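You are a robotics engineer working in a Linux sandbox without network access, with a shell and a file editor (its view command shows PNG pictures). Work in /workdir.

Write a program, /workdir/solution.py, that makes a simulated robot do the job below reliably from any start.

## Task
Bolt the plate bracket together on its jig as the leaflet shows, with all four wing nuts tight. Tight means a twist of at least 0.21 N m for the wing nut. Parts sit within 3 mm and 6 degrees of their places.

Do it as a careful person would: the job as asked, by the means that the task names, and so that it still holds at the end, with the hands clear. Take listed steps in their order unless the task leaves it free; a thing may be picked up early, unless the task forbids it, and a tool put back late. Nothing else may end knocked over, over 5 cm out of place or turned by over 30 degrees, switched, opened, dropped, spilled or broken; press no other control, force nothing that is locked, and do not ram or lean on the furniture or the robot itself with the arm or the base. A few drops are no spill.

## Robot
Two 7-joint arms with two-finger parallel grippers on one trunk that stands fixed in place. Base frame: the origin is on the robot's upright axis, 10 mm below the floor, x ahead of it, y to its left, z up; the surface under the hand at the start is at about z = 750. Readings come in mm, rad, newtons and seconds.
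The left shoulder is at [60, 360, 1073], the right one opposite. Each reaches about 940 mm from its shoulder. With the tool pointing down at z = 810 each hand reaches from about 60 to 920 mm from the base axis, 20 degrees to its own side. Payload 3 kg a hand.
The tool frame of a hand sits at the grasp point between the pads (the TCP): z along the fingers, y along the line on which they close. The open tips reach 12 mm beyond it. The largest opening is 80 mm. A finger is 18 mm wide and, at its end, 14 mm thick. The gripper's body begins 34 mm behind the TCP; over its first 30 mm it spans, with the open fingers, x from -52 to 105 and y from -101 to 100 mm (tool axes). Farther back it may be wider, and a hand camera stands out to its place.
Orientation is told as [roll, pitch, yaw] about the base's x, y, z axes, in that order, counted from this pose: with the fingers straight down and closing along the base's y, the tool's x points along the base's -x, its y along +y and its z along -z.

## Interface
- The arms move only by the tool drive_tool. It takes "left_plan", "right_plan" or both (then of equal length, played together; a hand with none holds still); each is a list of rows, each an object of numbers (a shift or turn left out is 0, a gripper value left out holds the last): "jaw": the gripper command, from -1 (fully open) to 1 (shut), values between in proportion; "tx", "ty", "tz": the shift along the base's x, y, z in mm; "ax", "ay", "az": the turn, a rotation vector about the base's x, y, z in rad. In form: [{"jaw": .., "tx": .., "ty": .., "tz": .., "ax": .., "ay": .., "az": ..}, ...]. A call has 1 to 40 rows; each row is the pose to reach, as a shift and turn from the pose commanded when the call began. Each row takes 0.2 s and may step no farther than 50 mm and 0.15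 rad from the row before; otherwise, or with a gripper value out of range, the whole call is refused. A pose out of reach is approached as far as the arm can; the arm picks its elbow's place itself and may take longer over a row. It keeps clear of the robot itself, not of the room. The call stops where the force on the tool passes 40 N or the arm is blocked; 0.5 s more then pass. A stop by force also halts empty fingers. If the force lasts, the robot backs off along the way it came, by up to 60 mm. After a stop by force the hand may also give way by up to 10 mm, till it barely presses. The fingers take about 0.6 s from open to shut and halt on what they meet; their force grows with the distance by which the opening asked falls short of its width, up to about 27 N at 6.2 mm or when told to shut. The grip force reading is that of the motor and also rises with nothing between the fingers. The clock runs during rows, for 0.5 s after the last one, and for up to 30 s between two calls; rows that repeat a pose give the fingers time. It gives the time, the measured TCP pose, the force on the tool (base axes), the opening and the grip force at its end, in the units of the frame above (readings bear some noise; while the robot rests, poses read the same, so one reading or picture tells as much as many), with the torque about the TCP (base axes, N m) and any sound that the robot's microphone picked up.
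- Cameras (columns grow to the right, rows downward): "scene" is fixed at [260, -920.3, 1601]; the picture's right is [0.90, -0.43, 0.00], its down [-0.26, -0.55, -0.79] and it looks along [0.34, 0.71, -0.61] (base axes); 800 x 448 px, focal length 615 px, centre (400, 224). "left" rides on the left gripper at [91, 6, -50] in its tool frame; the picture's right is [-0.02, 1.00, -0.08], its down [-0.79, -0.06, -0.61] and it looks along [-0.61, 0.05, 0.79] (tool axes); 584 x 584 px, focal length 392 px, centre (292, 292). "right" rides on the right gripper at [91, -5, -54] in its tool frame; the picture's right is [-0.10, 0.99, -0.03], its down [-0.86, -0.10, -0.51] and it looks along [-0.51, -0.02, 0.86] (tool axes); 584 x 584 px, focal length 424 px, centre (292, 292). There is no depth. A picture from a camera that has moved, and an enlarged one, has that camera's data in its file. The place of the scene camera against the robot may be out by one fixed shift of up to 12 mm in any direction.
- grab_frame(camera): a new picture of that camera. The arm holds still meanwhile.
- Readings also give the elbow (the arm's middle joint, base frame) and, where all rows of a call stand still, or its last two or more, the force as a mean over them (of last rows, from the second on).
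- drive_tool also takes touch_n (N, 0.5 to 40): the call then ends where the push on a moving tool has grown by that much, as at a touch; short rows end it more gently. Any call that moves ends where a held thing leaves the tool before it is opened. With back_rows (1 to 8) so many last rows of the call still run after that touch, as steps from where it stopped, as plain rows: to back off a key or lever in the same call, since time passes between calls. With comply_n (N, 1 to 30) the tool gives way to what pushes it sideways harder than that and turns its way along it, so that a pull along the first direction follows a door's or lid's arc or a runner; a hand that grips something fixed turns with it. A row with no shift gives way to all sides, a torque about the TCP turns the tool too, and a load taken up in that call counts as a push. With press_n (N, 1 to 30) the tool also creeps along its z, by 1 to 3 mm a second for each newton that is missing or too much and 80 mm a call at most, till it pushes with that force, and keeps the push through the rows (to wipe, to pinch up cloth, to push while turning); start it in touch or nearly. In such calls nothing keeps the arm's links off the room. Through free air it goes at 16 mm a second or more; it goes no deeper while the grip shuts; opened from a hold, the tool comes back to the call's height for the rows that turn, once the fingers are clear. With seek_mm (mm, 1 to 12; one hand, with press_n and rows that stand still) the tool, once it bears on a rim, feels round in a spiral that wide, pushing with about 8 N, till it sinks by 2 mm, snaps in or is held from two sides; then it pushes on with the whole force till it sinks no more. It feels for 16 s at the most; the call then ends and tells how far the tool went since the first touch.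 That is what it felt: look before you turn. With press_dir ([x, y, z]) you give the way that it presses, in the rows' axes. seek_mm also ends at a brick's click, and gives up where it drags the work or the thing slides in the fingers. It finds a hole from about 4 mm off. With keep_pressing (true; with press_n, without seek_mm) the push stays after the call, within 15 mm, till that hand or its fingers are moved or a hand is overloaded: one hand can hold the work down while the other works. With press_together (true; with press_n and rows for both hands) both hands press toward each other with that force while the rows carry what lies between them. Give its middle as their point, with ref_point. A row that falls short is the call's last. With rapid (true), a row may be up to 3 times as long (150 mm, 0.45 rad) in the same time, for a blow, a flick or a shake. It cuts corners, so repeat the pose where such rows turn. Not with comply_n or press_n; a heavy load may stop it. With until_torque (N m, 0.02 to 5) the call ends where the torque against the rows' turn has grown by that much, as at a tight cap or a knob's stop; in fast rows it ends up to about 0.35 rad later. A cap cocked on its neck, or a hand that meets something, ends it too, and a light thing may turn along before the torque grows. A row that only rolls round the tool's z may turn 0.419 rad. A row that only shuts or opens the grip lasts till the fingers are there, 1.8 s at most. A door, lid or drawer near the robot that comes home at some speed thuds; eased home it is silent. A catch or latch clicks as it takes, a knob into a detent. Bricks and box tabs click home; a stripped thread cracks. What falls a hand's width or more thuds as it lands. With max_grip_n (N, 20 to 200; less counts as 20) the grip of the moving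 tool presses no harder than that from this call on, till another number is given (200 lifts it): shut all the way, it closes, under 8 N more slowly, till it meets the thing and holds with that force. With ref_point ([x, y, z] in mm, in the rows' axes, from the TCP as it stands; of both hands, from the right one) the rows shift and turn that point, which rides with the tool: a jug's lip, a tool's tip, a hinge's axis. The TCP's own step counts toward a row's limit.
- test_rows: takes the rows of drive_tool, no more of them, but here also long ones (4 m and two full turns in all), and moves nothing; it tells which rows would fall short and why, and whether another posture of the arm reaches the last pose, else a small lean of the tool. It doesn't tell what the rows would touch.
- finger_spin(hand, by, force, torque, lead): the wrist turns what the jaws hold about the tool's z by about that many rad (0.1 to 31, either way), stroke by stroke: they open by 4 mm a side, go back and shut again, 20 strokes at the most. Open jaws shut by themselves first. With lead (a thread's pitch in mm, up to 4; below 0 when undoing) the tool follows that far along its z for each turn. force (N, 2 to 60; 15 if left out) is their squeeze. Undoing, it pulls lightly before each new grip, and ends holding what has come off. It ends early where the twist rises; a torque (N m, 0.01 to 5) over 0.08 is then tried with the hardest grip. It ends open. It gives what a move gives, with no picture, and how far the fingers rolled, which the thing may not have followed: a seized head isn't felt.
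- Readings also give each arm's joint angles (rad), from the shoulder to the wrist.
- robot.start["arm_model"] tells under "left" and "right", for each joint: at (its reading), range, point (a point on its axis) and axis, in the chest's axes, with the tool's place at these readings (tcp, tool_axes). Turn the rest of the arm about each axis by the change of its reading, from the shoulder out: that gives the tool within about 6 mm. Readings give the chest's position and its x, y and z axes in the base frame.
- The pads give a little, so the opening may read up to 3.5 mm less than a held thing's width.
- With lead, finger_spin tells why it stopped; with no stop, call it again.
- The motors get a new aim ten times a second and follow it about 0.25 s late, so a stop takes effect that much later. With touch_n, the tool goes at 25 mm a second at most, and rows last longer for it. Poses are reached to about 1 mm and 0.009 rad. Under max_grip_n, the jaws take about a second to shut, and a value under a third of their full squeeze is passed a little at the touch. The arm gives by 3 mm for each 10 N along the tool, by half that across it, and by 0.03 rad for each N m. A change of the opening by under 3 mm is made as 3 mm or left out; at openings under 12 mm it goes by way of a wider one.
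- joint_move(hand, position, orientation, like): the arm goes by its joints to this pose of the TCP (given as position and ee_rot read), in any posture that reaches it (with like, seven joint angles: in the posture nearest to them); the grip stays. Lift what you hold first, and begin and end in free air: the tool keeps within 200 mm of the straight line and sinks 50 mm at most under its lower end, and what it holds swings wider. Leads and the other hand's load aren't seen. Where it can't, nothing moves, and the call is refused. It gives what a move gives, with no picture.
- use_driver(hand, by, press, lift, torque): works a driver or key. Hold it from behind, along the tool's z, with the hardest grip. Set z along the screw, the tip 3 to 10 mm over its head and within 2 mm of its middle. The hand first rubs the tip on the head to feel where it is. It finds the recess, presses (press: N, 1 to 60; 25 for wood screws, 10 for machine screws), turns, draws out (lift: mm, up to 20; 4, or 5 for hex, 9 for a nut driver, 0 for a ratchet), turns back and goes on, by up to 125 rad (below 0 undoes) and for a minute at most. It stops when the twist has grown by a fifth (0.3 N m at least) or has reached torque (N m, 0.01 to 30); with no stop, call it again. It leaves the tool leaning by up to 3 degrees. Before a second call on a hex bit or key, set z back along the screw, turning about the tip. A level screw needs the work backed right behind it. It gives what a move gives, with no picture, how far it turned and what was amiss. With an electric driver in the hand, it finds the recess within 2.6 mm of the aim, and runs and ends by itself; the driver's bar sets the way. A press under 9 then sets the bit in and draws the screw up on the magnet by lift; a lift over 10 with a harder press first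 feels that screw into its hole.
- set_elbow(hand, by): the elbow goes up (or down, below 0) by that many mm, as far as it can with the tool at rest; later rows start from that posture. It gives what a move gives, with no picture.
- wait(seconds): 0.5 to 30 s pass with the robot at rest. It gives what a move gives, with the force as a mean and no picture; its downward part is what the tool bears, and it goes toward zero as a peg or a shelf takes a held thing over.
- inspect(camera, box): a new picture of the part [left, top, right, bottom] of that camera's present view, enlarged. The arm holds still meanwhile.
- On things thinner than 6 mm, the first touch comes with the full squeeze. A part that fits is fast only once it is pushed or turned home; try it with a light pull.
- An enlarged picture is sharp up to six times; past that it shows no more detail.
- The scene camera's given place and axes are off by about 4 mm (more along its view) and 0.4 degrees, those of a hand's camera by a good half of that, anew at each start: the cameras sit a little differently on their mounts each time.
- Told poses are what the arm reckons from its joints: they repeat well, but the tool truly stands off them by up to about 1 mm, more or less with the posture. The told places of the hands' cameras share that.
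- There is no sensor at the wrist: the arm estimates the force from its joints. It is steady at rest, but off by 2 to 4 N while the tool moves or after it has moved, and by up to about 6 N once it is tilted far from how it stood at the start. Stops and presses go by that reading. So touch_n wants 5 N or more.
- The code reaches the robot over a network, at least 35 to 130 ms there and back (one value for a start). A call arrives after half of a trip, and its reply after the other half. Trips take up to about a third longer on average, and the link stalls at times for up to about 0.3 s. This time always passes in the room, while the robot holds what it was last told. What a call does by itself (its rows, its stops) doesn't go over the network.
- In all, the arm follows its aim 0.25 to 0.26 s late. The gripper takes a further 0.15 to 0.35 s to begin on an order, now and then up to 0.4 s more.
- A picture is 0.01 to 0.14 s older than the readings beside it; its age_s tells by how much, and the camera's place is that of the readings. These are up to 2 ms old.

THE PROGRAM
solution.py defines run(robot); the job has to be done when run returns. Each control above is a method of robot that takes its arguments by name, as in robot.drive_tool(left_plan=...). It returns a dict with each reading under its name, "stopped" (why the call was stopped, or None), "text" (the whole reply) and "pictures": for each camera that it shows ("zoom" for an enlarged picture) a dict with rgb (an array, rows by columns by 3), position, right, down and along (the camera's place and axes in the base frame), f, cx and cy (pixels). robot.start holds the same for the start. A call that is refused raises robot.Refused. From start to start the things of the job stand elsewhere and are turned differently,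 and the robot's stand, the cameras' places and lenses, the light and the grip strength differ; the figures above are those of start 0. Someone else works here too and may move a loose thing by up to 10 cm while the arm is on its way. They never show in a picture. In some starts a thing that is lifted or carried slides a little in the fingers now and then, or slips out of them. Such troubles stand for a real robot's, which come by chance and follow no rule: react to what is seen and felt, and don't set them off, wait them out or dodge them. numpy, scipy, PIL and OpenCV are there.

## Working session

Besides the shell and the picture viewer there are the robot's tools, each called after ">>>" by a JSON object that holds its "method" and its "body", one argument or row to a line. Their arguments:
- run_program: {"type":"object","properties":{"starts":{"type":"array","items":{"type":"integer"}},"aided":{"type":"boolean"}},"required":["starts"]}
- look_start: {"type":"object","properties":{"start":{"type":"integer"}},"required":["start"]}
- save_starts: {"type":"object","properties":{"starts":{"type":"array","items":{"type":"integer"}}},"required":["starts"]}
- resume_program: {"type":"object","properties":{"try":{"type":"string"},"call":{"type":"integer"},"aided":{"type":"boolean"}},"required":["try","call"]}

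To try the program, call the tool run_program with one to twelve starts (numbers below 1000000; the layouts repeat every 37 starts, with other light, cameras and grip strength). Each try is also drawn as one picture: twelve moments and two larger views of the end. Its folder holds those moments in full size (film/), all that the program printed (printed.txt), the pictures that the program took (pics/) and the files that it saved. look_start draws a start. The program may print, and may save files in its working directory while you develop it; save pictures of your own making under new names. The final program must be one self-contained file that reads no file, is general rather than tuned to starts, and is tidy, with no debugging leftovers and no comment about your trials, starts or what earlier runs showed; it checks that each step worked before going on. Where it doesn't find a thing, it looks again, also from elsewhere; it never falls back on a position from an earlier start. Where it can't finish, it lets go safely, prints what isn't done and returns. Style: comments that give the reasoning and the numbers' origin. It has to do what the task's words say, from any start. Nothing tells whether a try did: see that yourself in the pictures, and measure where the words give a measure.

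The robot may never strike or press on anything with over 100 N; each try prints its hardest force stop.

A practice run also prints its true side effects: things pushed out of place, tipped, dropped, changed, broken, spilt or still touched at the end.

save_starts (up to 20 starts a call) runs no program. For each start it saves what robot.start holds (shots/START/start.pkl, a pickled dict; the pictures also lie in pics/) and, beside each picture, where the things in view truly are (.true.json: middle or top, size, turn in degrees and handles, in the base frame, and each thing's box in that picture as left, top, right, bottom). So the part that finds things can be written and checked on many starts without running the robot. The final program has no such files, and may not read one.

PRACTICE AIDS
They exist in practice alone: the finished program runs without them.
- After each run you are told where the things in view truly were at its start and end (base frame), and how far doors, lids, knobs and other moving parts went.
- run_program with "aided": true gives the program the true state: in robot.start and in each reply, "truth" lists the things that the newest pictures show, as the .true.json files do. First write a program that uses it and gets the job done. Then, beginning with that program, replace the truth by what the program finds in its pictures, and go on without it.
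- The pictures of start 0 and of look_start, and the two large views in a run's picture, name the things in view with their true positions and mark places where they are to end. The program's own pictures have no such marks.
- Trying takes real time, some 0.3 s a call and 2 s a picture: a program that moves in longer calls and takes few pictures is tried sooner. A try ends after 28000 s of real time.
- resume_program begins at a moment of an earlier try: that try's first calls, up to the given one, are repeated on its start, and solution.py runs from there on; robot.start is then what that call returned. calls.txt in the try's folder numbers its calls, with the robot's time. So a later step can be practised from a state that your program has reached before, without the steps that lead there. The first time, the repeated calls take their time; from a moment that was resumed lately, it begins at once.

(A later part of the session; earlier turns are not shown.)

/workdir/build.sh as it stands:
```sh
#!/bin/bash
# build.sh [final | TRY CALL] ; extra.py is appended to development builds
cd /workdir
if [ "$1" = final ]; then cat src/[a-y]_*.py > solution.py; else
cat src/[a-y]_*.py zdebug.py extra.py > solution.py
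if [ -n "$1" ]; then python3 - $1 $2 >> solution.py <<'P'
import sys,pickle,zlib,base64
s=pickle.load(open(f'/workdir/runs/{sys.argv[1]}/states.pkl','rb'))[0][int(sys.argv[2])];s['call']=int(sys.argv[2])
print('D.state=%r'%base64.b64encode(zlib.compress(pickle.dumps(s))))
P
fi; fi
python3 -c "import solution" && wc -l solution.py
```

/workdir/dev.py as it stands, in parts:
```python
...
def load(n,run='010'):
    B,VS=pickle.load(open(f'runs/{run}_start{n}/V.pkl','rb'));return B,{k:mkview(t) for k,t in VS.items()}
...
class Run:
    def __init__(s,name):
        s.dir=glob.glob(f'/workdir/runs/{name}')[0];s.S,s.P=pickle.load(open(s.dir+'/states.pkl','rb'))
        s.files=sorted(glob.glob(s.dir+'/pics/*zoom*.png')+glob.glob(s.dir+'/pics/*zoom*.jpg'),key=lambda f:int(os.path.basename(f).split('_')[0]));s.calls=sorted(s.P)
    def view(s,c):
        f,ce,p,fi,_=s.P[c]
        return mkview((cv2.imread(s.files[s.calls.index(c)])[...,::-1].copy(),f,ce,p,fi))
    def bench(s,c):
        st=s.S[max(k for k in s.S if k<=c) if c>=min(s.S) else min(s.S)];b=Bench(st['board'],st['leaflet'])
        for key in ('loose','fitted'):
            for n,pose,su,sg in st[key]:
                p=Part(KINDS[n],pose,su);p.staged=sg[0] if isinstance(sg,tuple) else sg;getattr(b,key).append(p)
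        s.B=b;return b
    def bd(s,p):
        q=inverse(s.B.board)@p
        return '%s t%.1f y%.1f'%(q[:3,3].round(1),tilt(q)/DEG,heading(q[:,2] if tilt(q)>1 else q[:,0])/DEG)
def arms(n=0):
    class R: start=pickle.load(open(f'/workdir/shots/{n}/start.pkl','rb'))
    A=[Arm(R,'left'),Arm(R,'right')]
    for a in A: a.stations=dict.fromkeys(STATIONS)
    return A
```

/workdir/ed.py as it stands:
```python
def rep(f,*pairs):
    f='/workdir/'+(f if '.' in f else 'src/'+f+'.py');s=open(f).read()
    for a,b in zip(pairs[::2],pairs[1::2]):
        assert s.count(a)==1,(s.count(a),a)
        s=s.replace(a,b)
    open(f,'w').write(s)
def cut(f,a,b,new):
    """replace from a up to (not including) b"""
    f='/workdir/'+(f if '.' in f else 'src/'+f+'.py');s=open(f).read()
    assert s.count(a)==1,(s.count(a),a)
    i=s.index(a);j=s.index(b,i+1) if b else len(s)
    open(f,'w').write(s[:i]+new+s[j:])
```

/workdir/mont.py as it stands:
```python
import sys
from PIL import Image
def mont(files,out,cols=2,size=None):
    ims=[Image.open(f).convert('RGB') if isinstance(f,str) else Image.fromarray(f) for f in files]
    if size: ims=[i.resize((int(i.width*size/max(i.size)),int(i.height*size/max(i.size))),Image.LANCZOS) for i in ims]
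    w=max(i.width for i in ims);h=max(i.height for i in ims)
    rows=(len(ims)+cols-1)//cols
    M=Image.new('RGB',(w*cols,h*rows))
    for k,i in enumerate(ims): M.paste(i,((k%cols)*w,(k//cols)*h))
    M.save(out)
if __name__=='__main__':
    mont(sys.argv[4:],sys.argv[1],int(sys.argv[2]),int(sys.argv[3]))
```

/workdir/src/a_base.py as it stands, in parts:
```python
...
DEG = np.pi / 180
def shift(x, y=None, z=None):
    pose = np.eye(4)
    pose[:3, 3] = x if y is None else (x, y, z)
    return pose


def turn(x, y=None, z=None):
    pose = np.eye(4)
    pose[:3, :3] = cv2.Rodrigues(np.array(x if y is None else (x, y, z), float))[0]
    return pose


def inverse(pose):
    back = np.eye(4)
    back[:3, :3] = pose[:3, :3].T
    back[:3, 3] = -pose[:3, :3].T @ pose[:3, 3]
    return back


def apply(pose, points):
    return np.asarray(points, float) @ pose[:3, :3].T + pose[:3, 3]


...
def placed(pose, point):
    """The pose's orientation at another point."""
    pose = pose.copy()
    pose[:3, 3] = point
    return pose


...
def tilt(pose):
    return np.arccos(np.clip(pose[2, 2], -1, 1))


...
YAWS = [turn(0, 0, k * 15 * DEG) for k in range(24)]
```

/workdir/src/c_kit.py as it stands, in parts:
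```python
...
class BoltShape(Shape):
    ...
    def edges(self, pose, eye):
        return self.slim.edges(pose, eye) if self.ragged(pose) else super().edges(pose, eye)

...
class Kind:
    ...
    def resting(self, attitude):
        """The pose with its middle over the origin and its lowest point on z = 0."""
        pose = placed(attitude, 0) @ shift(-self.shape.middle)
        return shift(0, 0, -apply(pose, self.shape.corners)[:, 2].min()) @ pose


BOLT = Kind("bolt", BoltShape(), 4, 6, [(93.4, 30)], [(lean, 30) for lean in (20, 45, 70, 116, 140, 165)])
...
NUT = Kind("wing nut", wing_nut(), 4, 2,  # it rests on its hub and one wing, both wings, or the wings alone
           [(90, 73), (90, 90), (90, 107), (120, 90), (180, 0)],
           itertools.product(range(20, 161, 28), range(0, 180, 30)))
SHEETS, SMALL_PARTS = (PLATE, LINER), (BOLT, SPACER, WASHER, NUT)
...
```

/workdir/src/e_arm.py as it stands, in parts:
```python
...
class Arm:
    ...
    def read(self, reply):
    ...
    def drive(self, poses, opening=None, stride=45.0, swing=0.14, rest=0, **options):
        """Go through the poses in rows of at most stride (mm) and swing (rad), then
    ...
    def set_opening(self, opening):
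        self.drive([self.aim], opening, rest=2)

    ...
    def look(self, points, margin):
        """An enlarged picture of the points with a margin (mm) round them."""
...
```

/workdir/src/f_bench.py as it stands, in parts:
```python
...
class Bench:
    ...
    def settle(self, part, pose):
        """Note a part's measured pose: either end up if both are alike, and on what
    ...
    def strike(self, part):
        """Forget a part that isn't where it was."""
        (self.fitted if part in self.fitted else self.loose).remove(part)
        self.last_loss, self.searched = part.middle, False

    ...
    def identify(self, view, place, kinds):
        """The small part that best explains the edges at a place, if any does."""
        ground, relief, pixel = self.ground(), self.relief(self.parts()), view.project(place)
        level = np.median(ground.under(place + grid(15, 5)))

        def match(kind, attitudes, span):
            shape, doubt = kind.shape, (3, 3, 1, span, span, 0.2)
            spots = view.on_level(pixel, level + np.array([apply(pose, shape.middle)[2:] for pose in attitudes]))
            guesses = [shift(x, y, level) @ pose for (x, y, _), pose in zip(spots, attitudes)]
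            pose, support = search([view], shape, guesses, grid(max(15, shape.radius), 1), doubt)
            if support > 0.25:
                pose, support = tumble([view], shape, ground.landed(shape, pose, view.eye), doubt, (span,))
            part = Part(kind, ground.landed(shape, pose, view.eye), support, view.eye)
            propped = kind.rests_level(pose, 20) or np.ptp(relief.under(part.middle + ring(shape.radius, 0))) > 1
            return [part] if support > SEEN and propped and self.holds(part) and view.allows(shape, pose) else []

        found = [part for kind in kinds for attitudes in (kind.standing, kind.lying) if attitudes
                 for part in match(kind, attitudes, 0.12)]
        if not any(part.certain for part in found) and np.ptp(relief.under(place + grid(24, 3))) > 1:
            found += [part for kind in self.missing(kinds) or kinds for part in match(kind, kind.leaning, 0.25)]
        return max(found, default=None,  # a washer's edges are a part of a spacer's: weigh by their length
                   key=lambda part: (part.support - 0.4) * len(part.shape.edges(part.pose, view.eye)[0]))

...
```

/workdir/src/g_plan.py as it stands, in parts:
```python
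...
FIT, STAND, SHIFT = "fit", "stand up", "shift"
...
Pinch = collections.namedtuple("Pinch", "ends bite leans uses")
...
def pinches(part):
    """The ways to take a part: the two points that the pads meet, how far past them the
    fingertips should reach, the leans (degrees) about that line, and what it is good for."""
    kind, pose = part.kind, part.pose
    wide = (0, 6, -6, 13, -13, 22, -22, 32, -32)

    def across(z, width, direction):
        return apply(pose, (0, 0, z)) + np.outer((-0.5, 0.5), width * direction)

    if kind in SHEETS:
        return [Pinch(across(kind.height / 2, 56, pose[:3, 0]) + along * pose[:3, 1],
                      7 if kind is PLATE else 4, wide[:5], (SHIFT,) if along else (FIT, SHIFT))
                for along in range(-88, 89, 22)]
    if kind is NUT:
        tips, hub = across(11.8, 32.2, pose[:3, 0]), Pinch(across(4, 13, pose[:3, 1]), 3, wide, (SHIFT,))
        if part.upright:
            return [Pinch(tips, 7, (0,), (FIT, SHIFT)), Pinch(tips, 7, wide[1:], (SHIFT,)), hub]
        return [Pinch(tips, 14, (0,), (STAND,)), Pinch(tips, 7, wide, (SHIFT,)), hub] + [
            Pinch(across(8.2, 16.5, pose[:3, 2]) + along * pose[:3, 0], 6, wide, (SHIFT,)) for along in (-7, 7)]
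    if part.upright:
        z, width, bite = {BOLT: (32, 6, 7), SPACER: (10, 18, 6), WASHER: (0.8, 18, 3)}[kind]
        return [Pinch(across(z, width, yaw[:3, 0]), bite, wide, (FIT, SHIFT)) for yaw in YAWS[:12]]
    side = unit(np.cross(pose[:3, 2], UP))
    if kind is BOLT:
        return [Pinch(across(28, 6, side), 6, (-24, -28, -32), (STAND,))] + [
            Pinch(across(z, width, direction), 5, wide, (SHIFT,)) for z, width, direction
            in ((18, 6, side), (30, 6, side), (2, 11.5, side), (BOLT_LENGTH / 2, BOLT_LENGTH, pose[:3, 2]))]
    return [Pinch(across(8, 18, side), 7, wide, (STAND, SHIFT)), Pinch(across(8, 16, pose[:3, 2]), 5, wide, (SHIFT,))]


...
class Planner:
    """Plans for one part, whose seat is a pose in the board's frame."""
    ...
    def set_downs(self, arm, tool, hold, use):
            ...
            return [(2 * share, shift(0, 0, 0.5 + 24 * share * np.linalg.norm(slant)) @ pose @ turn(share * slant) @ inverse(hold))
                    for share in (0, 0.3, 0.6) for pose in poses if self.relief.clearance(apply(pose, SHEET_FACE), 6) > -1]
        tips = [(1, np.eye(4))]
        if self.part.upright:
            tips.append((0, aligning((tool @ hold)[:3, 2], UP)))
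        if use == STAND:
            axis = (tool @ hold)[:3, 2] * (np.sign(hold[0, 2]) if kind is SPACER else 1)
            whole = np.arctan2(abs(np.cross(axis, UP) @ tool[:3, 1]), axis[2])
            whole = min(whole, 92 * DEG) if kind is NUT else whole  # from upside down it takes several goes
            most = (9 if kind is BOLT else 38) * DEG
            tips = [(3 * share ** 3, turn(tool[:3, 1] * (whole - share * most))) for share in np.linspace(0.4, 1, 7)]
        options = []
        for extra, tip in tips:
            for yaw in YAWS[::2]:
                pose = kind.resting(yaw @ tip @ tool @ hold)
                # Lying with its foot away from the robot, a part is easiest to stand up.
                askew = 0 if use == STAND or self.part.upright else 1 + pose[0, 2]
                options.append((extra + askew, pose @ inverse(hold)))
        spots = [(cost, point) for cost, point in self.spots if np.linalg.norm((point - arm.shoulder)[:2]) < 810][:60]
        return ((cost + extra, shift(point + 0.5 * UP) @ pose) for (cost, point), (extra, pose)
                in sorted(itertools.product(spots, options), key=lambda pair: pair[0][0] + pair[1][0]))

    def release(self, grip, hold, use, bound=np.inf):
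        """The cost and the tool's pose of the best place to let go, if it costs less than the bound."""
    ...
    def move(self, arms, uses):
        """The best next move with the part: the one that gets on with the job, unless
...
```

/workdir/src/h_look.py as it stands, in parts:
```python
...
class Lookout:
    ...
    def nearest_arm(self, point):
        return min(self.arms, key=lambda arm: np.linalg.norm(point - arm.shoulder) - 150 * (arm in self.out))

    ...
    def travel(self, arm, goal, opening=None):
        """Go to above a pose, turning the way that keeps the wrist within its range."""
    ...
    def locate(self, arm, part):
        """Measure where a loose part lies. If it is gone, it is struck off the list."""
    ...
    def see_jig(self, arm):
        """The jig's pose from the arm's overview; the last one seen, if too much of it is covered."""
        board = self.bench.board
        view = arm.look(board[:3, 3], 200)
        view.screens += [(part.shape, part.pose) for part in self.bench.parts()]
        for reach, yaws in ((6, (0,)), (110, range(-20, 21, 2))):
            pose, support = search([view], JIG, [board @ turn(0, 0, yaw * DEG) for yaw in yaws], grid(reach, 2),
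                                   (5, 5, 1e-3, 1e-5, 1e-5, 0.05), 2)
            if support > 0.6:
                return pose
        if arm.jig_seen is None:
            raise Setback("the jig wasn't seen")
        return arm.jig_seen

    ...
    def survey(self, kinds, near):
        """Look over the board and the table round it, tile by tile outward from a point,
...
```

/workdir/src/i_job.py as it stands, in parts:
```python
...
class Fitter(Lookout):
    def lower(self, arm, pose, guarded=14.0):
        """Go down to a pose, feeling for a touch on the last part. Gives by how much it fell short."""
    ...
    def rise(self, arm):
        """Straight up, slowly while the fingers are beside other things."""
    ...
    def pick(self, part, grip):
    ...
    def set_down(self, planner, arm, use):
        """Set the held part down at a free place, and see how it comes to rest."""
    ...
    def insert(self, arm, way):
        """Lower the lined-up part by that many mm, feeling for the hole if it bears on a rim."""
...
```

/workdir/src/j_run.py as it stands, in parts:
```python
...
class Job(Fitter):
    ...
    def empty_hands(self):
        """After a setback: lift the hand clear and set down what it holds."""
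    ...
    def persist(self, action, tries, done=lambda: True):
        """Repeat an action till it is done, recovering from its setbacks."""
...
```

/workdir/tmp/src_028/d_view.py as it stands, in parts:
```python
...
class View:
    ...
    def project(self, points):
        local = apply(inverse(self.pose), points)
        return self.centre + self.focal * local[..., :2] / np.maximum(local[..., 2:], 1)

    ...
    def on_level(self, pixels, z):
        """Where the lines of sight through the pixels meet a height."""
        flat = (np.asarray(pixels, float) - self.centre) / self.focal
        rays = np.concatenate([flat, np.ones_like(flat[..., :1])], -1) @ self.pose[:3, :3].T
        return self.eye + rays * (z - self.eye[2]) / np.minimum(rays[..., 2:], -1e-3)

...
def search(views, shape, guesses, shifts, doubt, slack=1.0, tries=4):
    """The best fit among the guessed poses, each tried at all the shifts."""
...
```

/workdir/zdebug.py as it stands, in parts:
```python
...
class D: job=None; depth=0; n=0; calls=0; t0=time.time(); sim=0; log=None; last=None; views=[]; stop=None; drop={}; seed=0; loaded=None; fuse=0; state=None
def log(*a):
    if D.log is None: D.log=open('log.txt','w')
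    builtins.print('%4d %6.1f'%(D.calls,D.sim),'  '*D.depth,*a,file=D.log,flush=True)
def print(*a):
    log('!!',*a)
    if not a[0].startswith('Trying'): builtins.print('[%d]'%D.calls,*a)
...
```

```bash
cd /workdir && cat > st.py <<'E'
# outcomes of stand-ups
import re,sys,glob
for f in sorted(glob.glob('/workdir/runs/%s/log.txt'%sys.argv[1])):
    L=open(f).read().split('\n');mv=None
    for i,l in enumerate(L):
        if 'move ->' in l: mv=l
        if l.rstrip().endswith(' pick') and mv and sys.argv[2] in mv:
            o=[f.split('/')[3].replace('_start',':'),l.split()[0],re.search(r't([\d.]+) y',mv)[0][:-2],re.search(r' ([LR]) \[.*?([\d.]+) *\] (lean\d+ roll-?\d+)',mv).expand(r'\1 z\2 \3')]
            for m in L[i+1:i+14]:
                if 'lower ->' in m: o.append(re.search(r'-> (\S+) .*(lean\d+)',m).expand(r'short \1 \2'))
                if 'pick ->' in m: o.append(re.search(r'w \S+',m)[0])
                if 'check_hold ->' in m: o.append('sw'+re.findall(r'\[([^]]*)\]',m)[1].split()[1])
                if 'hardest' in m: o.append('STOP')
                if 'identify ->' in m: o.append('=> '+(re.search(r' t([\d.]+) y',m) or [0,'none'])[1]);break
                if '!!' in m: o.append(m.split('again: ')[-1][:40]);break
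            print(*o)
E
python3 st.py '0[23]*' 'stand up wing' | cut -c1-150
```

```text
022:19 690 t90.2 R z11.93 lean5 roll-6 short 1.65 lean5 w 30.2 sw0.78 short 0.14 lean54 => 1.7
022:19 734 t89.8 L z11.95 lean5 roll-37 short 1.33 lean5 w 30.2 sw-0.16 short 0.07 lean55 => 0.9
022:19 791 t28.7 L z64.58 lean0 roll-18 short 9.78 lean0 the fingers met something on their way t
022:19 801 t31.9 L z60.84 lean5 roll-18 short 13.22 lean5 the fingers met something on their way t
022:19 811 t32.0 L z62.1 lean5 roll-18 short 11.46 lean5 the fingers met something on their way t
022:19 821 t32.6 L z60.34 lean0 roll-16 short 13.62 lean0 the fingers met something on their way t
022:19 830 t33.1 L z60.84 lean5 roll-16 short 12.92 lean5 the fingers met something on their way t
022:19 839 t33.1 L z60.33 lean0 roll-15 short 13.72 lean0 the fingers met something on their way t
023:19 690 t91.2 R z11.93 lean5 roll-6 short 1.45 lean5 w 30.2 sw1.38 short 0.18 lean54 => 1.1
023:19 780 t90.0 L z11.95 lean5 roll-37 short 1.23 lean5 w 30.2 sw0.39 short 0.47 lean58 => 0.8
025:37 581 t89.7 L z11.95 lean5 roll-67 short 0.80 lean5 w 30.2 sw0.67 short -0.40 lean58 => 2.3
025:38 461 t89.9 R z11.95 lean5 roll42 short 0.65 lean5 the fingers didn't take the wing nut as 
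025:38 472 t90.2 R z11.94 lean5 roll-36 short 11.24 lean5 the fingers met something on their way t
025:38 482 t89.9 R z11.21 lean0 roll79 short 0.90 lean0 w 30.0 sw0.07 short 0.10 lean59 => 1.8
025:39 414 t89.2 R z11.23 lean0 roll49 short 0.80 lean0 w 30.4 sw-0.32 short 0.36 lean59 => 2.2
025:42 391 t90.1 L z11.96 lean5 roll-47 short 1.34 lean5 w 30.2 sw0.3 short 0.30 lean54 => 3.1
025:44 454 t89.6 L z11.95 lean5 roll-35 short 0.94 lean5 w 30.1 sw0.39 short -0.37 lean57 => 0.8
025:45 443 t90.3 L z11.95 lean5 roll73 short 0.68 lean5 the fingers didn't take the wing nut as 
025:45 456 t90.1 R z11.23 lean0 roll104 short 0.75 lean0 w 30.1 sw0.22 short 0.01 lean60 => 0.5
025:47 420 t90.3 R z11.95 lean5 roll51 short 1.16 lean5 the fingers didn't take the wing nut as 
025:47 432 t90.0 L z11.95 lean5 roll-15 short 1.19 lean5 the fingers didn't take the wing nut as 
025:48 419 t89.6 R z11.97 lean5 roll79 short 1.50 lean5 w 30.2 the right arm was stopped on its way: st
025:48 439 t89.6 L z11.21 lean0 roll39 short 1.43 lean0 w 30.2 sw-0.09 short -0.02 lean60 => 0.7
025:48 624 t89.6 L z11.21 lean0 roll42 short 1.21 lean0 w 30.2 sw-0.48 short 0.16 lean60 => 1.1
027:37 658 t90.2 R z11.22 lean0 roll133 short 0.43 lean0 w 30.2 sw0.33 the right arm was stopped on its way dow
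027:37 732 t124.8 L z58.99 lean0 roll-17 short 1.86 lean0 w 31.3 sw1.9 short 0.12 lean58 => 121.5
027:37 751 t121.7 R z11.22 lean0 roll146 short 0.68 lean0 w 31.3 sw0.48 short 0.48 lean58 => 122.1
027:37 768 t121.5 R z11.22 lean0 roll134 short 0.51 lean0 w 31.3 sw0.83 short -0.15 lean58 => 122.3
027:37 785 t121.5 R z11.22 lean0 roll137 short 0.61 lean0 w 31.3 sw0.16 short -0.09 lean62 => 90.7
027:37 802 t89.7 R z11.22 lean0 roll136 short 0.31 lean0 w 30.2 sw-0.19 short 0.09 lean60 => 0.2
027:37 876 t90.1 R z11.22 lean0 roll109 short 0.55 lean0 w 30.2 sw0.56 short 0.35 lean59 => 2.5
028:76 575 t89.9 R z11.22 lean0 roll50 short 0.89 lean0 w 30.4 sw0.2 short 0.09 lean59 => 3.1
028:76 615 t90.5 R z11.21 lean0 roll-40 short 1.26 lean0 w 30.4 sw0.38 short 0.16 lean60 => 2.4
028:76 655 t90.1 L z11.22 lean0 roll-4 short 1.35 lean0 w 30.4 sw0.04 short 0.29 lean60 => 2.9
028:76 742 t90.3 R z2.13 lean0 roll108 short 1.00 lean0 w 30.4 sw0.67 short -0.22 lean59 => 174.5
028:77 494 t90.0 R z11.22 lean0 roll-13 short 1.52 lean0 w 30.4 sw0.24 short 0.24 lean59 => 177.2
028:77 545 t89.8 L z11.23 lean0 roll18 short 0.95 lean0 w 30.2 sw-0.11 short -0.39 lean60 => 2.0
028:77 584 t89.8 R z11.23 lean0 roll171 short 1.79 lean0 w 30.2 sw0.2 short -0.36 lean59 => 2.6
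028:77 692 t90.4 R z11.22 lean0 roll-83 short 1.57 lean0 w 30.3 sw0.31 short -0.05 lean60 => 1.3
028:82 606 t91.5 L z11.21 lean0 roll73 short 1.39 lean0 w 30.1 sw1.25 short 0.14 lean60 => 0.4
028:82 646 t90.1 R z11.22 lean0 roll104 short 1.34 lean0 w 30.2 the right arm was stopped on its way: st
028:82 665 t121.5 R z11.22 lean0 roll62 short 1.32 lean0 w 31.3 sw0.28 short 0.21 lean62 => 89.4
028:82 683 t89.0 R z11.21 lean0 roll126 short 1.21 lean0 w 30.2 sw-0.41 short -0.24 lean59 => 3.0
028:82 740 t90.6 R z11.22 lean0 roll-69 short 1.22 lean0 w 30.2 sw0.75 short -0.47 lean59 => 0.1
028:88 695 t90.0 L z11.22 lean0 roll-144 short 1.05 lean0 w 30.4 sw0.08 short -0.01 lean59 => 2.2
028:88 736 t90.5 L z11.22 lean0 roll-16 STOP short 1.29 lean0 w 30.4 sw0.31 short 0.11 lean60 => 1.7
028:88 868 t88.3 R z11.22 lean0 roll-19 short 1.18 lean0 w 30.0 STOP the right arm was stopped on its way: IN
028:89 926 t89.8 R z11.21 lean0 roll69 short 0.92 lean0 the fingers didn't take the wing nut as 
028:89 986 t90.1 R z11.21 lean0 roll78 short 1.15 lean0 the fingers didn't take the wing nut as 
031:112 461 t89.8 R z11.22 lean0 roll42 short 1.23 lean0 w 30.0 sw0.06 short -0.24 lean59 => 2.4
031:112 542 t90.1 R z11.21 lean0 roll-37 short 1.21 lean0 w 30.2 sw0.4 short -0.13 lean59 => 1.3
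031:112 588 t90.1 R z11.21 lean0 roll78 short 1.36 lean0 w 30.2 sw0.46 short -0.17 lean59 => 2.3
031:113 421 t90.2 R z11.23 lean0 roll49 short 1.60 lean0 w 30.4 sw0.29 short 0.07 lean59 => 1.6
031:113 502 t89.6 R z11.21 lean0 roll-40 short 1.47 lean0 w 30.4 sw-0.47 short 0.23 lean60 => 1.2
031:113 583 t89.9 L z11.22 lean0 roll-4 short 1.39 lean0 w 30.0 sw0.56 short -0.14 lean59 => 1.1
031:113 684 t91.0 R z11.22 lean0 roll-66 short 1.71 lean0 w 30.0 sw0.9 short -0.05 lean59 => 0.8
031:114 374 t89.3 R z11.2 lean0 roll-13 STOP short 0.83 lean0 w 30.2 sw-0.21 short -0.34 lean59 => 1.0
031:114 451 t88.6 L z11.22 lean0 roll19 STOP short 0.65 lean0 w 30.2 sw-1.09 short 0.07 lean59 => 2.3
031:114 545 t89.8 R z11.23 lean0 roll50 short 0.82 lean0 w 30.2 sw0.08 short -0.23 lean59 => 1.3
031:114 643 t90.2 R z11.22 lean0 roll-15 short 0.72 lean0 w 30.2 sw0.27 short -0.03 lean60 => 1.3
031:115 374 t90.1 L z11.22 lean0 roll-32 short 1.21 lean0 w 30.2 the left arm was stopped on its way: sto
031:115 392 t89.4 L z11.21 lean0 roll-47 short 1.08 lean0 the fingers didn't take the wing nut as 
031:115 469 t89.7 L z11.22 lean0 roll-107 short 1.10 lean0 w 30.4 sw-0.09 short -0.02 lean59 => 0.7
031:115 546 t89.5 R z11.22 lean0 roll26 short 0.58 lean0 w 11.4 sw7.52 short -0.14 lean55 => 0.7
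031:115 660 t121.9 L z11.21 lean0 roll-2 short 1.07 lean0 w 31.4 sw0.98 short -0.09 lean58 => 121.6
031:115 679 t121.7 R z11.22 lean0 roll161 short 0.77 lean0 w 31.4 sw0.61 short 0.07 lean62 => 89.4
031:115 697 t89.5 R z11.21 lean0 roll128 short 0.66 lean0 STOP the fingers didn't take the wing nut as 
031:115 717 t121.6 R z11.22 lean0 roll148 short 0.66 lean0 w 31.4 sw0.5 short -0.00 lean62 => 122.0
031:115 844 t89.9 L z11.21 lean0 roll10 short 1.27 lean0 STOP the fingers didn't take the wing nut as 
031:117 453 t89.7 R z11.21 lean0 roll96 short 1.19 lean0 w 30.3 sw2.94 the right arm was stopped on its way dow
031:117 539 t89.7 R z11.19 lean0 roll28 short 1.18 lean0 w 30.3 sw0.3 short 0.01 lean59 => 175.6
031:117 634 t90.2 R z11.21 lean0 roll-80 short 1.09 lean0 w 30.3 sw0.76 short 0.07 lean59 => none
031:117 737 t89.7 R z11.22 lean0 roll-11 short 1.07 lean0 w 30.3 sw0.53 short -0.03 lean59 => 175.5
031:118 627 t90.0 R z11.21 lean0 roll27 short 1.18 lean0 w 30.1 STOP the right arm was stopped on its way: st
031:118 646 t89.9 L z11.22 lean0 roll-35 short 1.69 lean0 w 30.2 STOP the left arm was stopped on its way: sto
031:118 665 t121.5 R z11.21 lean0 roll-38 short 1.08 lean0 w 31.1 sw0.06 short 0.18 lean58 => 122.3
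031:118 683 t121.6 R z11.21 lean0 roll143 short 1.00 lean0 w 31.1 sw0.44 short -0.21 lean62 => 122.4
031:118 702 t121.7 R z11.21 lean0 roll144 short 1.30 lean0 w 31.1 sw-0.52 short -0.49 lean62 => 122.4
031:118 720 t121.6 R z11.21 lean0 roll143 short 1.20 lean0 STOP the right arm was stopped on its way up:
031:118 739 t121.7 R z11.21 lean0 roll143 short 1.09 lean0 w 31.1 sw0.51 short -0.25 lean62 => 122.3
031:118 757 t121.7 R z11.21 lean0 roll144 short 1.00 lean0 w 31.1 sw0.7 short 0.26 lean62 => 122.3
031:118 776 t121.7 R z11.21 lean0 roll145 short 1.10 lean0 w 31.1 sw0.56 short 0.04 lean58 => 122.2
031:118 794 t121.1 R z11.21 lean0 roll145 short 1.10 lean0 w 31.1 sw0.06 short 0.18 lean58 => 122.5
031:118 813 t121.5 L z11.21 lean0 roll-150 STOP short 1.30 lean0 w 31.1 sw0.47 short 0.26 lean62 => 121.8
031:118 832 t121.4 L z11.21 lean0 roll-140 short 1.60 lean0 w 31.1 sw0.64 short 0.46 lean62 => 121.6
031:118 850 t121.5 L z11.21 lean0 roll-141 short 1.70 lean0 w 31.1 sw0.48 short 0.95 lean62 => 121.7
031:118 868 t121.5 L z11.21 lean0 roll-140 short 1.40 lean0 w 31.1 sw0.75 short -0.05 lean62 => 121.8
031:119 490 t90.2 L z11.21 lean0 roll73 short 0.95 lean0 w 30.3 the left arm was stopped on its way: sto
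031:119 512 t121.1 L z11.21 lean0 roll-128 short 1.40 lean0 w 31.3 sw1.14 short 0.11 lean62 => 122.1
031:119 539 t121.5 L z11.21 lean0 roll-125 short 1.09 lean0 w 31.3 sw0.65 short -0.13 lean62 => 122.1
031:119 557 t121.5 L z11.21 lean0 roll-124 short 1.28 lean0 w 31.3 sw0.51 short 0.51 lean62 => 122.2
031:119 580 t121.8 R z11.21 lean0 roll144 short 0.71 lean0 w 31.3 the right arm was stopped on its way: st
031:119 599 t121.5 R z11.21 lean0 roll137 short 0.82 lean0 w 31.3 sw3.12 short -0.22 lean62 => 89.3
031:119 617 t89.5 R z11.21 lean0 roll133 short 1.03 lean0 w 30.2 sw-0.19 short -0.25 lean59 => 1.0
031:119 694 t90.3 R z11.22 lean0 roll104 short 0.98 lean0 w 30.3 sw0.23 short -0.23 lean60 => 1.3
031:119 884 t89.9 R z11.21 lean0 roll-1 STOP short 0.98 lean0 w 30.3 sw-0.07 short -0.30 lean60 => 2.5
031:120 428 t89.8 L z11.22 lean0 roll-109 short 1.05 lean0 the left arm was stopped on its way up: 
031:120 445 t121.4 L z11.22 lean0 roll-120 short 0.95 lean0 w 31.4 sw0.69 short 0.11 lean58 => 121.4
031:120 463 t120.6 L z11.22 lean0 roll-124 short 1.12 lean0 w 31.4 sw-0.02 short 0.02 lean62 => 121.5
031:120 481 t121.8 L z11.22 lean0 roll-128 short 1.13 lean0 w 31.4 sw0.79 short 0.31 lean62 => 121.6
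031:120 499 t121.6 L z11.22 lean0 roll-128 short 1.12 lean0 w 31.4 sw0.96 the left arm was stopped on its way down
031:120 519 t121.6 L z11.22 lean0 roll-126 short 1.12 lean0 w 31.4 sw0.74 short -0.12 lean62 => 121.6
031:120 537 t121.8 L z11.22 lean0 roll-127 short 1.13 lean0 w 31.4 sw3.3 short 0.76 lean62 => 121.5
031:120 555 t121.6 L z11.22 lean0 roll-126 short 1.32 lean0 w 31.4 sw0.6 short -0.14 lean58 => 121.5
031:120 575 t121.6 L z11.22 lean0 roll-126 short 1.12 lean0 w 31.4 sw0.57 short 0.20 lean62 => 87.8
031:120 594 t89.6 R z11.22 lean0 roll162 short 1.72 lean0 w 30.2 sw0.29 short 0.57 lean59 => 3.1
031:120 673 t89.5 R z11.22 lean0 roll183 short 1.73 lean0 w 30.2 sw0.05 short -0.16 lean59 => 3.2
031:120 771 t27.0 R z16.22 lean0 roll105 short 1.62 lean0 the fingers didn't take the wing nut as 
031:120 885 t90.3 R z11.22 lean0 roll-15 short 1.43 lean0 w 30.2 sw0.44 short 0.38 lean59 => 1.2
031:121 430 t89.7 R z11.21 lean0 roll50 short 1.52 lean0 STOP the fingers didn't take the wing nut as 
031:121 450 t90.5 R z11.21 lean0 roll-87 short 1.87 lean0 the fingers didn't take the wing nut as 
031:121 471 t121.3 L z11.22 lean0 roll-96 short 1.91 lean0 w 31.2 sw0.5 short -0.14 lean58 => 121.7
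031:121 490 t121.4 L z11.22 lean0 roll-133 short 1.82 lean0 w 31.2 sw0.63 short 0.49 lean62 => 121.7
031:121 508 t121.4 L z11.22 lean0 roll-138 short 1.71 lean0 w 31.2 sw0.4 short 0.38 lean58 => 121.7
031:121 526 t121.2 L z11.22 lean0 roll-138 short 1.72 lean0 w 31.2 sw0.3 short 0.48 lean62 => 121.8
031:121 544 t121.3 L z11.22 lean0 roll-138 short 1.62 lean0 w 31.2 sw0.53 short 0.39 lean62 => 121.8
031:121 562 t121.5 L z11.22 lean0 roll-137 short 1.53 lean0 w 31.2 sw0.73 short 0.56 lean58 => 121.8
031:121 580 t121.5 L z11.22 lean0 roll-137 short 1.53 lean0 w 31.2 sw0.62 short 0.71 lean58 => 121.8
031:121 598 t121.5 L z11.22 lean0 roll-137 short 1.53 lean0 w 31.2 sw0.53 short 0.80 lean62 => 121.8
031:121 616 t121.5 L z11.22 lean0 roll-139 short 1.53 lean0 w 31.2 sw0.63 short 0.65 lean62 => 121.7
031:121 634 t121.4 L z11.21 lean0 roll-139 short 1.53 lean0 w 31.2 sw0.34 short 0.59 lean62 => 121.8
031:121 652 t120.5 L z11.21 lean0 roll-138 short 1.54 lean0 w 31.2 sw-0.27 short 1.07 lean62 => 121.8
031:121 670 t121.5 L z11.21 lean0 roll-140 short 1.64 lean0 w 31.2 sw0.56 short 1.10 lean62 => 121.7
```

```bash
cd /workdir && cat > tmp/a.py <<'E'
import sys;sys.path.insert(0,'/workdir')
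from dev import *
import re
np.set_printoptions(precision=1)
for f in sorted(glob.glob('/workdir/runs/031*/log.txt')+glob.glob('/workdir/runs/028*89/log.txt')+glob.glob('/workdir/runs/025*47/log.txt')):
    if not os.path.exists(f[:-7]+'states.pkl'): continue
    S,P=pickle.load(open(f[:-7]+'states.pkl','rb'))
    L=open(f).read().split('\n');mv=None
    for i,l in enumerate(L):
        if 'move ->' in l: mv=l
        if l.rstrip().endswith(' pick') and mv and 'stand up wing' in mv and abs(float(re.search(r't([\d.]+) y',mv)[1])-90)<5:
            c=int(l.split()[0]);p=P[c][4][0];c2=min(k for k in P if k>c);q=P[c2][4][0]
            o=[f.split('/')[3].replace('_start',':'),c,'slope %.0f'%(np.arcsin(p[2,0])/DEG),'seen off',(inverse(p)@q)[:3,3]]
            for m in L[i+1:i+14]:
                if 'pick ->' in m: o.append(re.search(r'w \S+',m)[0])
                if 'check_hold ->' in m: o.append(re.sub(' +',' ',m.split('->')[1][:-7]));break
                if '!!' in m: o.append(m.split('again: ')[-1][:40]);break
            print(*o)
E
python3 tmp/a.py
```

```text
025:47 420 slope -17 seen off [-0.4  0.9  0.7] the fingers didn't take the wing nut as 
025:47 432 slope 17 seen off [0.3 0.6 0.6] the fingers didn't take the wing nut as 
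028:89 926 slope -16 seen off [ 0.1 -0.2  0.2] the fingers didn't take the wing nut as 
028:89 986 slope -18 seen off [-0.7  0.5  0.5] the fingers didn't take the wing nut as 
031:112 461 slope -17 seen off [-0.2  1.7  0.8] w 30.0  [0.34 0.08 0.5 ] [-0.66 0.06 -0.05] [0.83]
031:112 542 slope -17 seen off [-0.2  1.   0.7] w 30.2  [ 0.39 -0.15 0.65] [-0.59 0.4 0.22] [0.83]
031:112 588 slope -17 seen off [-0.4  0.6  0.6] w 30.2  [0.25 0.04 0.43] [-0.52 0.46 -0.95] [0.86]
031:113 421 slope -17 seen off [-0.2  0.2  0.4] w 30.4  [ 0.22 0.67 -0.17] [ 0.01 0.29 -1.18] [0.83]
031:113 502 slope 18 seen off [-0.2  0.7  0.6] w 30.4  [ 0.07 0.48 -0.29] [-0.44 -0.47 0.29] [0.85]
031:113 583 slope 16 seen off [0.3 0.9 0.5] w 30.0  [ 0.12 0.05 -0.16] [ 1.5 0.56 -0.39] [0.83]
031:113 684 slope 18 seen off [0.  0.6 0.5] w 30.0  [-0.01 0.42 -0.56] [ 0.06 0.9 -0.45] [0.84]
031:114 374 slope -17 seen off [-0.4  0.8  0.8] w 30.2  [-0.04 0.21 -0.08] [-0.49 -0.21 -0.9 ] [0.85]
031:114 451 slope 18 seen off [0.2 1.  0.7] w 30.2  [0.4 0.59 0.1 ] [ 0.24 -1.09 0.06] [0.81]
031:114 545 slope 18 seen off [0.1 0.5 0.4] w 30.2  [ 0.03 0.27 -0.18] [0.31 0.08 1.02] [0.85]
031:114 643 slope 17 seen off [0.1 0.4 0.3] w 30.2  [ 0.1 0.33 -0.1 ] [-0.24 0.27 1.09] [0.86]
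031:115 374 slope 16 seen off [0.2 1.2 0.6] w 30.2 the left arm was stopped on its way: sto
031:115 392 slope 17 seen off [0.2 0.8 0.8] the fingers didn't take the wing nut as 
031:115 469 slope 16 seen off [0.5 0.9 0.3] w 30.4  [ 0.07 -0.5 -0.53] [-0.01 -0.09 0.9 ] [0.77]
031:115 546 slope -17 seen off [-0.6  1.3  0.6] w 11.4  [-1.45 0.12 0.97] [ 0.12 7.52 -2.58] [0.71]
031:115 697 slope -1 seen off [-0.1  0.8  0.4] the fingers didn't take the wing nut as 
031:115 844 slope -17 seen off [-0.1  0.6  0.2] the fingers didn't take the wing nut as 
031:117 453 slope -15 seen off [-0.1  0.2  0.3] w 30.3  [0.23 0.29 0.04] [-1.07 2.94 -1.47] [0.82]
031:117 539 slope -17 seen off [-0.2  1.2  0.5] w 30.3  [ 0.08 0.1 -0.35] [-0.17 0.3 -0.21] [0.84]
031:117 634 slope 17 seen off [0.8 1.8 0.8] w 30.3  [ 0.15 0.16 -0.05] [-0.02 0.76 -0.06] [0.85]
031:117 737 slope -17 seen off [-0.4  0.8  0.8] w 30.3  [ 0.01 0.23 -0.37] [-0.35 0.53 0.41] [0.84]
031:118 627 slope -17 seen off [-0.4  0.7  0.7] w 30.1 the right arm was stopped on its way: st
031:118 646 slope 16 seen off [0.4 0.5 0.6] w 30.2 the left arm was stopped on its way: sto
031:119 490 slope -17 seen off [-0.4  0.7  0.5] w 30.3 the left arm was stopped on its way: sto
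031:119 617 slope -17 seen off [-0.3  0.2  0.4] w 30.2  [0.4 0.09 0.56] [-0.36 -0.19 -0.12] [0.84]
031:119 694 slope -18 seen off [-0.2 -0.1  0.4] w 30.3  [ 0.16 -0.22 0.26] [ 0.82 0.23 -0.99] [0.87]
031:119 884 slope 17 seen off [-0.2 -0.1  0.2] w 30.3  [0.09 0.15 0.08] [ 0. -0.07 0.03] [0.82]
031:120 428 slope 17 seen off [-0.5  0.5  0. ] the left arm was stopped on its way up: 
031:120 594 slope 17 seen off [ 0.1 -0.6  0.2] w 30.2  [0.33 0.07 0.45] [ 0.4 0.29 -0.1 ] [0.85]
031:120 673 slope 19 seen off [0.5 0.8 0.5] w 30.2  [0.17 0.14 0.47] [-0.66 0.05 0.51] [0.85]
031:120 885 slope 17 seen off [0.3 0.9 0.4] w 30.2  [0.47 0.08 0.52] [0.52 0.44 1.21] [0.86]
031:121 430 slope -15 seen off [ 0.1  0.2 -0. ] the fingers didn't take the wing nut as 
031:121 450 slope 16 seen off [0.3 0.9 0.3] the fingers didn't take the wing nut as 
```

```bash
cd /workdir && W=150 ./lg 031 117 460 500 "lower ->" | head -32; echo; W=150 ./lg 031 117 551 585 "lower ->" | head -24;  W=150 ./lg 031 117 648 660 "lower ->" | head -8; python3 mont.py tmp/m.jpg 3 450 runs/031_start117/d0554.jpg runs/031_start117/d0553.jpg runs/031_start117/d0649.jpg runs/031_start117/d0648.jpg  runs/031_start117/d0752.jpg runs/031_start117/d0751.jpg 2>&1 | tail -1; ls runs/031_start117/d05[45]* runs/031_start117/d06[45]* runs/031_start117/d07[45]*
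```

```text
461 pick -> w 30.3 hold [-15.6 -0. 5.89]
463 check_hold -> [0.2 0.2 0.04] [-1.0 2.9 -1.47] [0.82]
465 . {} F [1.9, -0.2, 1.2] T [0.08, 0.03, -0.3] w 0.0 at [-180.7 -179.3 34.36] ['stopped in row 4 (right hand): the held thing left the tool
465 !! Trying again: the right arm was stopped on its way down: stopped in row 4 (right hand): the held thing left the tool
469 see_jig -> left [0.9 -0.1 0. ] t0.0 y-0.1 [0.97]
469 survey 
469 survey -> ['wing nut']
469 survey 
472 identify -> [-187.5 -180.6 8.39] wing nut [-186.1 -178.9 0.09] t0.1 y49.7 [0.83]
472 survey -> []
472 choose wing nut [-90. 50.2]
472 move -> shift wing nut at [-239.8 -391.3 -2.59] t84.5 y86.8 cost 6.2 grip 1.5 R [-232.2 -400.4 4.67] lean22 roll58
472 move -> stand up wing nut at [-221.3 -323.0 6.5 ] t89.3 y-28.0 cost 2.5 grip 0.0 R [-228.7 -337.0 11.19] lean0 roll28
472 move -> stand up wing nut at [-197.2 -6.9 6.56] t90.4 y-113.6 cost 2.9 grip 0.2 R [-211.6 -0.5 11.21] lean0 roll-80
472 move -> fit wing nut at [-186.1 -178.9 0.01] t0.1 y49.7 cost 0.0 grip 0.0 L [-186.1 -178.9 16.79] lean0 roll-5
476 measure -> left [-185.9 -179. -0. ] t1.3 y49.1 [0.76]
476 move -> fit wing nut at [-185.9 -179. 0.15] t1.3 y49.1 cost 0.0 grip 0.0 L [-185.7 -178.9 16.66] lean0 roll-6
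483 pick -> w 31.3 hold [0.1 -0.1 16.61]
485 check_hold -> [0.1 0.0 -0.54] [-0.3 -0.6 -0.21] [0.91]
487 line_up -> part at [0.2 -90.9 59.58] t0.3 y144.2 [0.91, 0.82]
496 . {'until_torque': 0.45} F [-0.5, -0.5, 0.2] T [-0.08, -0.06, 0.15] w 15.0 at [0.8 -89.7 77.74] 
497 stroke -> False seen ['[0.1 -90.3 55.75] t0.5 y83.2'] [0.87] now [0.3 -90.2 55.06] t0.0 y0.7

553 identify -> [-179.3 -139.7 10.91] wing nut [-184.0 -140.0 17.73] t175.6 y72.1 [0.8]
553 choose wing nut [-30. 50.2]
553 move -> stand up wing nut at [-184.0 -140.0 17.32] t175.6 y72.1 cost 4.7 grip 0.1 L [-180.5 -140.4 11.21] lean0 roll-167
563 measure -> left None [0.46]
563 !! Trying again: no wing nut is where one was seen.
566 see_jig -> left [0.6 0.1 0. ] t0.0 y-0.0 [0.91]
566 survey 
566 survey -> ['wing nut']
566 survey 
572 identify -> [-183.7 -139.1 8.37] wing nut [-183.9 -139.9 0.27] t0.6 y72.1 [0.82]
572 survey -> []
572 choose wing nut [-30. 50.2]
572 move -> shift wing nut at [-239.8 -391.3 -2.59] t84.5 y86.8 cost 6.2 grip 1.5 R [-232.2 -400.4 4.67] lean22 roll58
572 move -> stand up wing nut at [-197.2 -6.9 6.56] t90.4 y-113.6 cost 2.9 grip 0.0 L [-211.6 -0.5 11.21] lean0 roll-6
572 move -> fit wing nut at [-183.9 -139.9 0.06] t0.6 y72.1 cost 0.0 grip 0.0 L [-184.0 -139.9 16.8 ] lean0 roll13
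576 measure -> left [-183.9 -140.0 0.12] t0.3 y72.2 [0.87]
576 move -> fit wing nut at [-183.9 -140.0 0.04] t0.3 y72.2 cost 0.0 grip 0.0 L [-184. -139.9 16.78] lean0 roll13
583 pick -> w 31.3 hold [-0.0 -0.0 16.81]
585 check_hold -> [0.3 0.0 -0.58] [0.0 0.2 0.36] [0.89]
648 identify -> [-180.1 0.1 10.97] None [0.84]
648 !! Trying again: the wing nut isn't where it was let go.
653 see_jig -> left [0.8 -0.2 0. ] t0.0 y-0.1 [0.97]
653 survey 
653 survey -> ['wing nut']
653 survey 
656 identify -> [-185.4 -1.4 8.36] wing nut [-185.5 -0.9 0.32] t0.4 y115.0 [0.83]
656 survey -> []
FileNotFoundError: [Errno 2] No such file or directory: 'runs/031_start117/d0554.jpg'
runs/031_start117/d0541.jpg
runs/031_start117/d0548.jpg
runs/031_start117/d0553.jpg
runs/031_start117/d0557.jpg
runs/031_start117/d0559.jpg
runs/031_start117/d0643.jpg
runs/031_start117/d0648.jpg
runs/031_start117/d0653.jpg
runs/031_start117/d0655.jpg
runs/031_start117/d0656.jpg
runs/031_start117/d0658.jpg
runs/031_start117/d0746.jpg
runs/031_start117/d0751.jpg
runs/031_start117/d0753.jpg
runs/031_start117/d0755.jpg
runs/031_start117/d0757.jpg
runs/031_start117/d0759.jpg
```

```bash
cd /workdir && cp -r src tmp/src_031 && cat > tmp/e.py <<'E'
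import sys;sys.path.insert(0,'/workdir')
from ed import *
rep('h_look','''                                   (5, 5, 1e-3, 1e-5, 1e-5, 0.05), 2)
            if support > 0.6:
                return pose
''','''                                   (5, 5, 4, 1e-5, 1e-5, 0.05), 2)
            if support > 0.6:  # the lens errs by up to 1 %, which the fit takes for distance
                return placed(pose, view.on_level(view.project(pose[:3, 3]), self.bench.level))
''')
rep('g_plan','''        return [Pinch(tips, 14, (0,), (STAND,)), Pinch(tips, 7, wide, (SHIFT,)), hub] + [''',
'''        leans = (0, -20, -26) if tilt(pose) > 105 * DEG else (0,)
        return [Pinch(tips, 14, leans, (STAND,)), Pinch(tips, 7, wide, (SHIFT,)), hub] + [''',
'''            whole = min(whole, 92 * DEG) if kind is NUT else whole  # from upside down it takes several goes
            most = (9 if kind is BOLT else 38) * DEG
            tips = [(3 * share ** 3, turn(tool[:3, 1] * (whole - share * most))) for share in np.linspace(0.4, 1, 7)]
''','''            most = (9 if kind is BOLT else 38) * DEG
            # From upside down a nut takes several goes, by way of the other attitudes in which it rests.
            ends = [(3 * share ** 3, share * most) for share in np.linspace(0.4, 1, 7)] + [
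                (2 + steady, steady + 4 * DEG) for steady in set(kind.steady_tilts) if 0 < steady < whole - 20 * DEG]
            tips = [(cost, turn(tool[:3, 1] * (whole - end))) for cost, end in ends]
''')
rep('f_bench','''        return max(found, default=None,  # a washer's edges are a part of a spacer's: weigh by their length
                   key=lambda part: (part.support - 0.4) * len(part.shape.edges(part.pose, view.eye)[0]))''',
'''        # A washer's edges are a part of a spacer's: weigh by their length. A nut seldom balances on its wings.
        return max(found, default=None, key=lambda part: (part.support - 0.4 - 0.08 * (tilt(part.pose) > 150 * DEG))
                   * len(part.shape.edges(part.pose, view.eye)[0]))''')
E
python3 tmp/e.py; cat > tmp/a.py <<'E'
import sys;sys.path.insert(0,'/workdir')
from dev import *
A=arms(0)
R=Run('031_start121');b=R.bench(486)
p=[p for p in b.loose if p.staged][0]
for t in (90,121,180):
  for yaw in YAWS[::6]:
    p.pose=b.board@shift(-180,-160,0)@NUT.resting(yaw@turn(0,t*DEG,0)@turn(0,0,np.pi/2))
    pl=Planner(b,A,p,shift(0,30,45));t0=time.time();m=pl.move(A,(FIT,STAND,SHIFT));hold=inverse(m.grip.tool)@p.pose
    c,tool=pl.release(m.grip,hold,m.use)
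    print(R.bd(p.pose),m.use,'%.1f %.1f'%(m.cost,m.grip.cost),'lean %.0f'%(180-tilt(m.grip.tool)/DEG),apply(hold,(0,0,11.1)).round(1),'-> lean %.0f'%(180-tilt(tool)/DEG),R.bd(tool@hold),'%.1fs'%(time.time()-t0))
E
python3 tmp/a.py
```

```text
[-188.3 -160.     6.5] t90.0 y0.0 stand up 2.7 0.0 lean 0 [-4.7  0.   4.7] -> lean 60 [-184.2 -100.     3.8] t30.4 y90.0 4.0s
[-180.  -168.3    6.5] t90.0 y90.0 stand up 2.9 0.0 lean 0 [-4.7 -0.   4.7] -> lean 60 [-184.2 -260.     3.8] t30.4 y90.0 2.9s
[-171.8 -160.     6.5] t90.0 y-180.0 stand up 2.8 0.0 lean 0 [-4.7  0.   4.7] -> lean 60 [-184.2 -100.     3.8] t30.4 y90.0 4.2s
[-180.  -151.8    6.5] t90.0 y-90.0 stand up 2.7 0.0 lean 0 [-4.7 -0.   4.7] -> lean 60 [-184.2 -100.     3.8] t30.4 y90.0 2.6s
[-187.1 -160.     9.7] t121.0 y0.0 stand up 3.7 0.0 lean 0 [-4.6  0.   7.2] -> lean 27 [-108.2 -120.     7.5] t94.0 y0.0 5.7s
[-180.  -167.1    9.7] t121.0 y90.0 stand up 3.8 0.0 lean 0 [-4.6  0.   7.2] -> lean 27 [-108.2 -120.     7.5] t94.0 y0.0 3.6s
[-172.9 -160.     9.7] t121.0 y-180.0 stand up 3.8 0.0 lean 0 [-4.6 -0.   7.2] -> lean 27 [-104.1 -127.1    7.5] t94.0 y60.0 6.4s
[-180.  -152.9    9.7] t121.0 y-90.0 stand up 3.7 0.0 lean 0 [-4.6 -0.   7.2] -> lean 27 [-107.1 -115.9    7.5] t94.0 y-30.0 3.7s
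[-180.  -160.    16.5] t180.0 y12.3 stand up 6.1 0.0 lean 0 [-4.   0.   5.8] -> lean 56 [-186.8 -100.    14.3] t124.0 y0.0 15.5s
[-180.  -160.    16.5] t180.0 y85.3 stand up 6.2 0.0 lean 0 [-4.  -0.   5.8] -> lean 56 [-186.8 -100.    14.3] t124.0 y-0.0 8.4s
[-180.  -160.    16.5] t180.0 y165.1 stand up 6.1 0.0 lean 0 [-4.   0.   5.8] -> lean 56 [-186.8 -100.    14.3] t124.0 y0.0 15.9s
[-180.  -160.    16.5] t180.0 y-82.4 stand up 6.2 0.0 lean 0 [-4.  -0.   5.8] -> lean 56 [-186.8 -100.    14.3] t124.0 y-0.0 8.5s
```

```bash
cd /workdir && cat > tmp/e.py <<'E'
import sys;sys.path.insert(0,'/workdir')
from ed import *
rep('g_plan','''        leans = (0, -20, -26) if tilt(pose) > 105 * DEG else (0,)
        return [Pinch(tips, 14, leans, (STAND,)),''','''        return [Pinch(tips, 14, (0,), (STAND,)),''')
E
python3 tmp/e.py; cp extra.py tmp/extra_full.py; cat > extra.py <<'E'
def trial(j,part,variant):
    arm=j.nearest_arm(part.middle)
    pl=Planner(j.bench,j.arms,part,shift(0,30,50));m=pl.move(j.arms,(STAND,))
    if m.grip is None or m.grip.cost>1.5: part.stuck=True;return False
    arm=m.grip.arm;j.locate(arm,part)
    pl=Planner(j.bench,j.arms,part,shift(0,30,50));m=pl.move([arm],(STAND,))
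    if m.grip is None: part.stuck=True;return False
    g=m.grip
    if tilt(part.pose)>105*DEG:
        t=tilt(part.pose);j.pick(part,g);j.set_down(pl,arm,STAND);log('LAY %.0f %.0f'%(t/DEG,tilt(part.pose)/DEG));return False
    tool=g.tool@shift(-4*(variant in (2,4)),0,0)
    j.travel(arm,tool,g.opening);short=j.lower(arm,tool)
    if variant in (1,4): arm.drive([shift(0,0,max(.9,short+.2))@tool],rest=1)
    z=arm.pose[2,3]-tool[2,3]-short
    if variant in (3,): arm.set_opening(33)
    arm.look(part.middle,30)
    st=arm.drive([arm.aim],0,rest=2);w=arm.width
    arm.drive([shift(0,0,6)@tool],stride=3,rest=1);w2=arm.width
    log('TRIAL',variant,'ok' if w2>28 else 'FAIL',arm.side,'short %.1f up %.1f'%(short,z),w,w2,'slope %.0f'%(np.arcsin(part.pose[2,0])/DEG),'STOP' if st else '')
    if w2>28: arm.drive([shift(0,0,short+.3)@tool],stride=3,rest=1)
    else: arm.look(part.middle,30)
    arm.set_opening(g.opening);j.rise(arm)
    if w2<=28:
        seen=j.bench.identify(arm.look(part.middle,50),part.middle,[NUT])
        if seen: j.bench.settle(part,seen.pose)
        else: j.bench.strike(part)
    return True
def work(j):
    j.persist(j.find_bench,3);n=0;k=0
    while D.sim<1300:
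        try:
            if not j.bench.searched: j.survey(SHEETS,j.bench.last_loss);j.survey(SMALL_PARTS,j.bench.last_loss);j.bench.searched=True
            N=[p for p in j.bench.loose if p.kind is NUT and not p.upright and not p.stuck]
            if not N: return
            k+=1;n+=trial(j,N[(n//5)%len(N)],n%5)
        except j.troubles as e:
            print('Trying',e);j.empty_hands()
Job.work=work
E
./build.sh
```

```text
2202 solution.py
```

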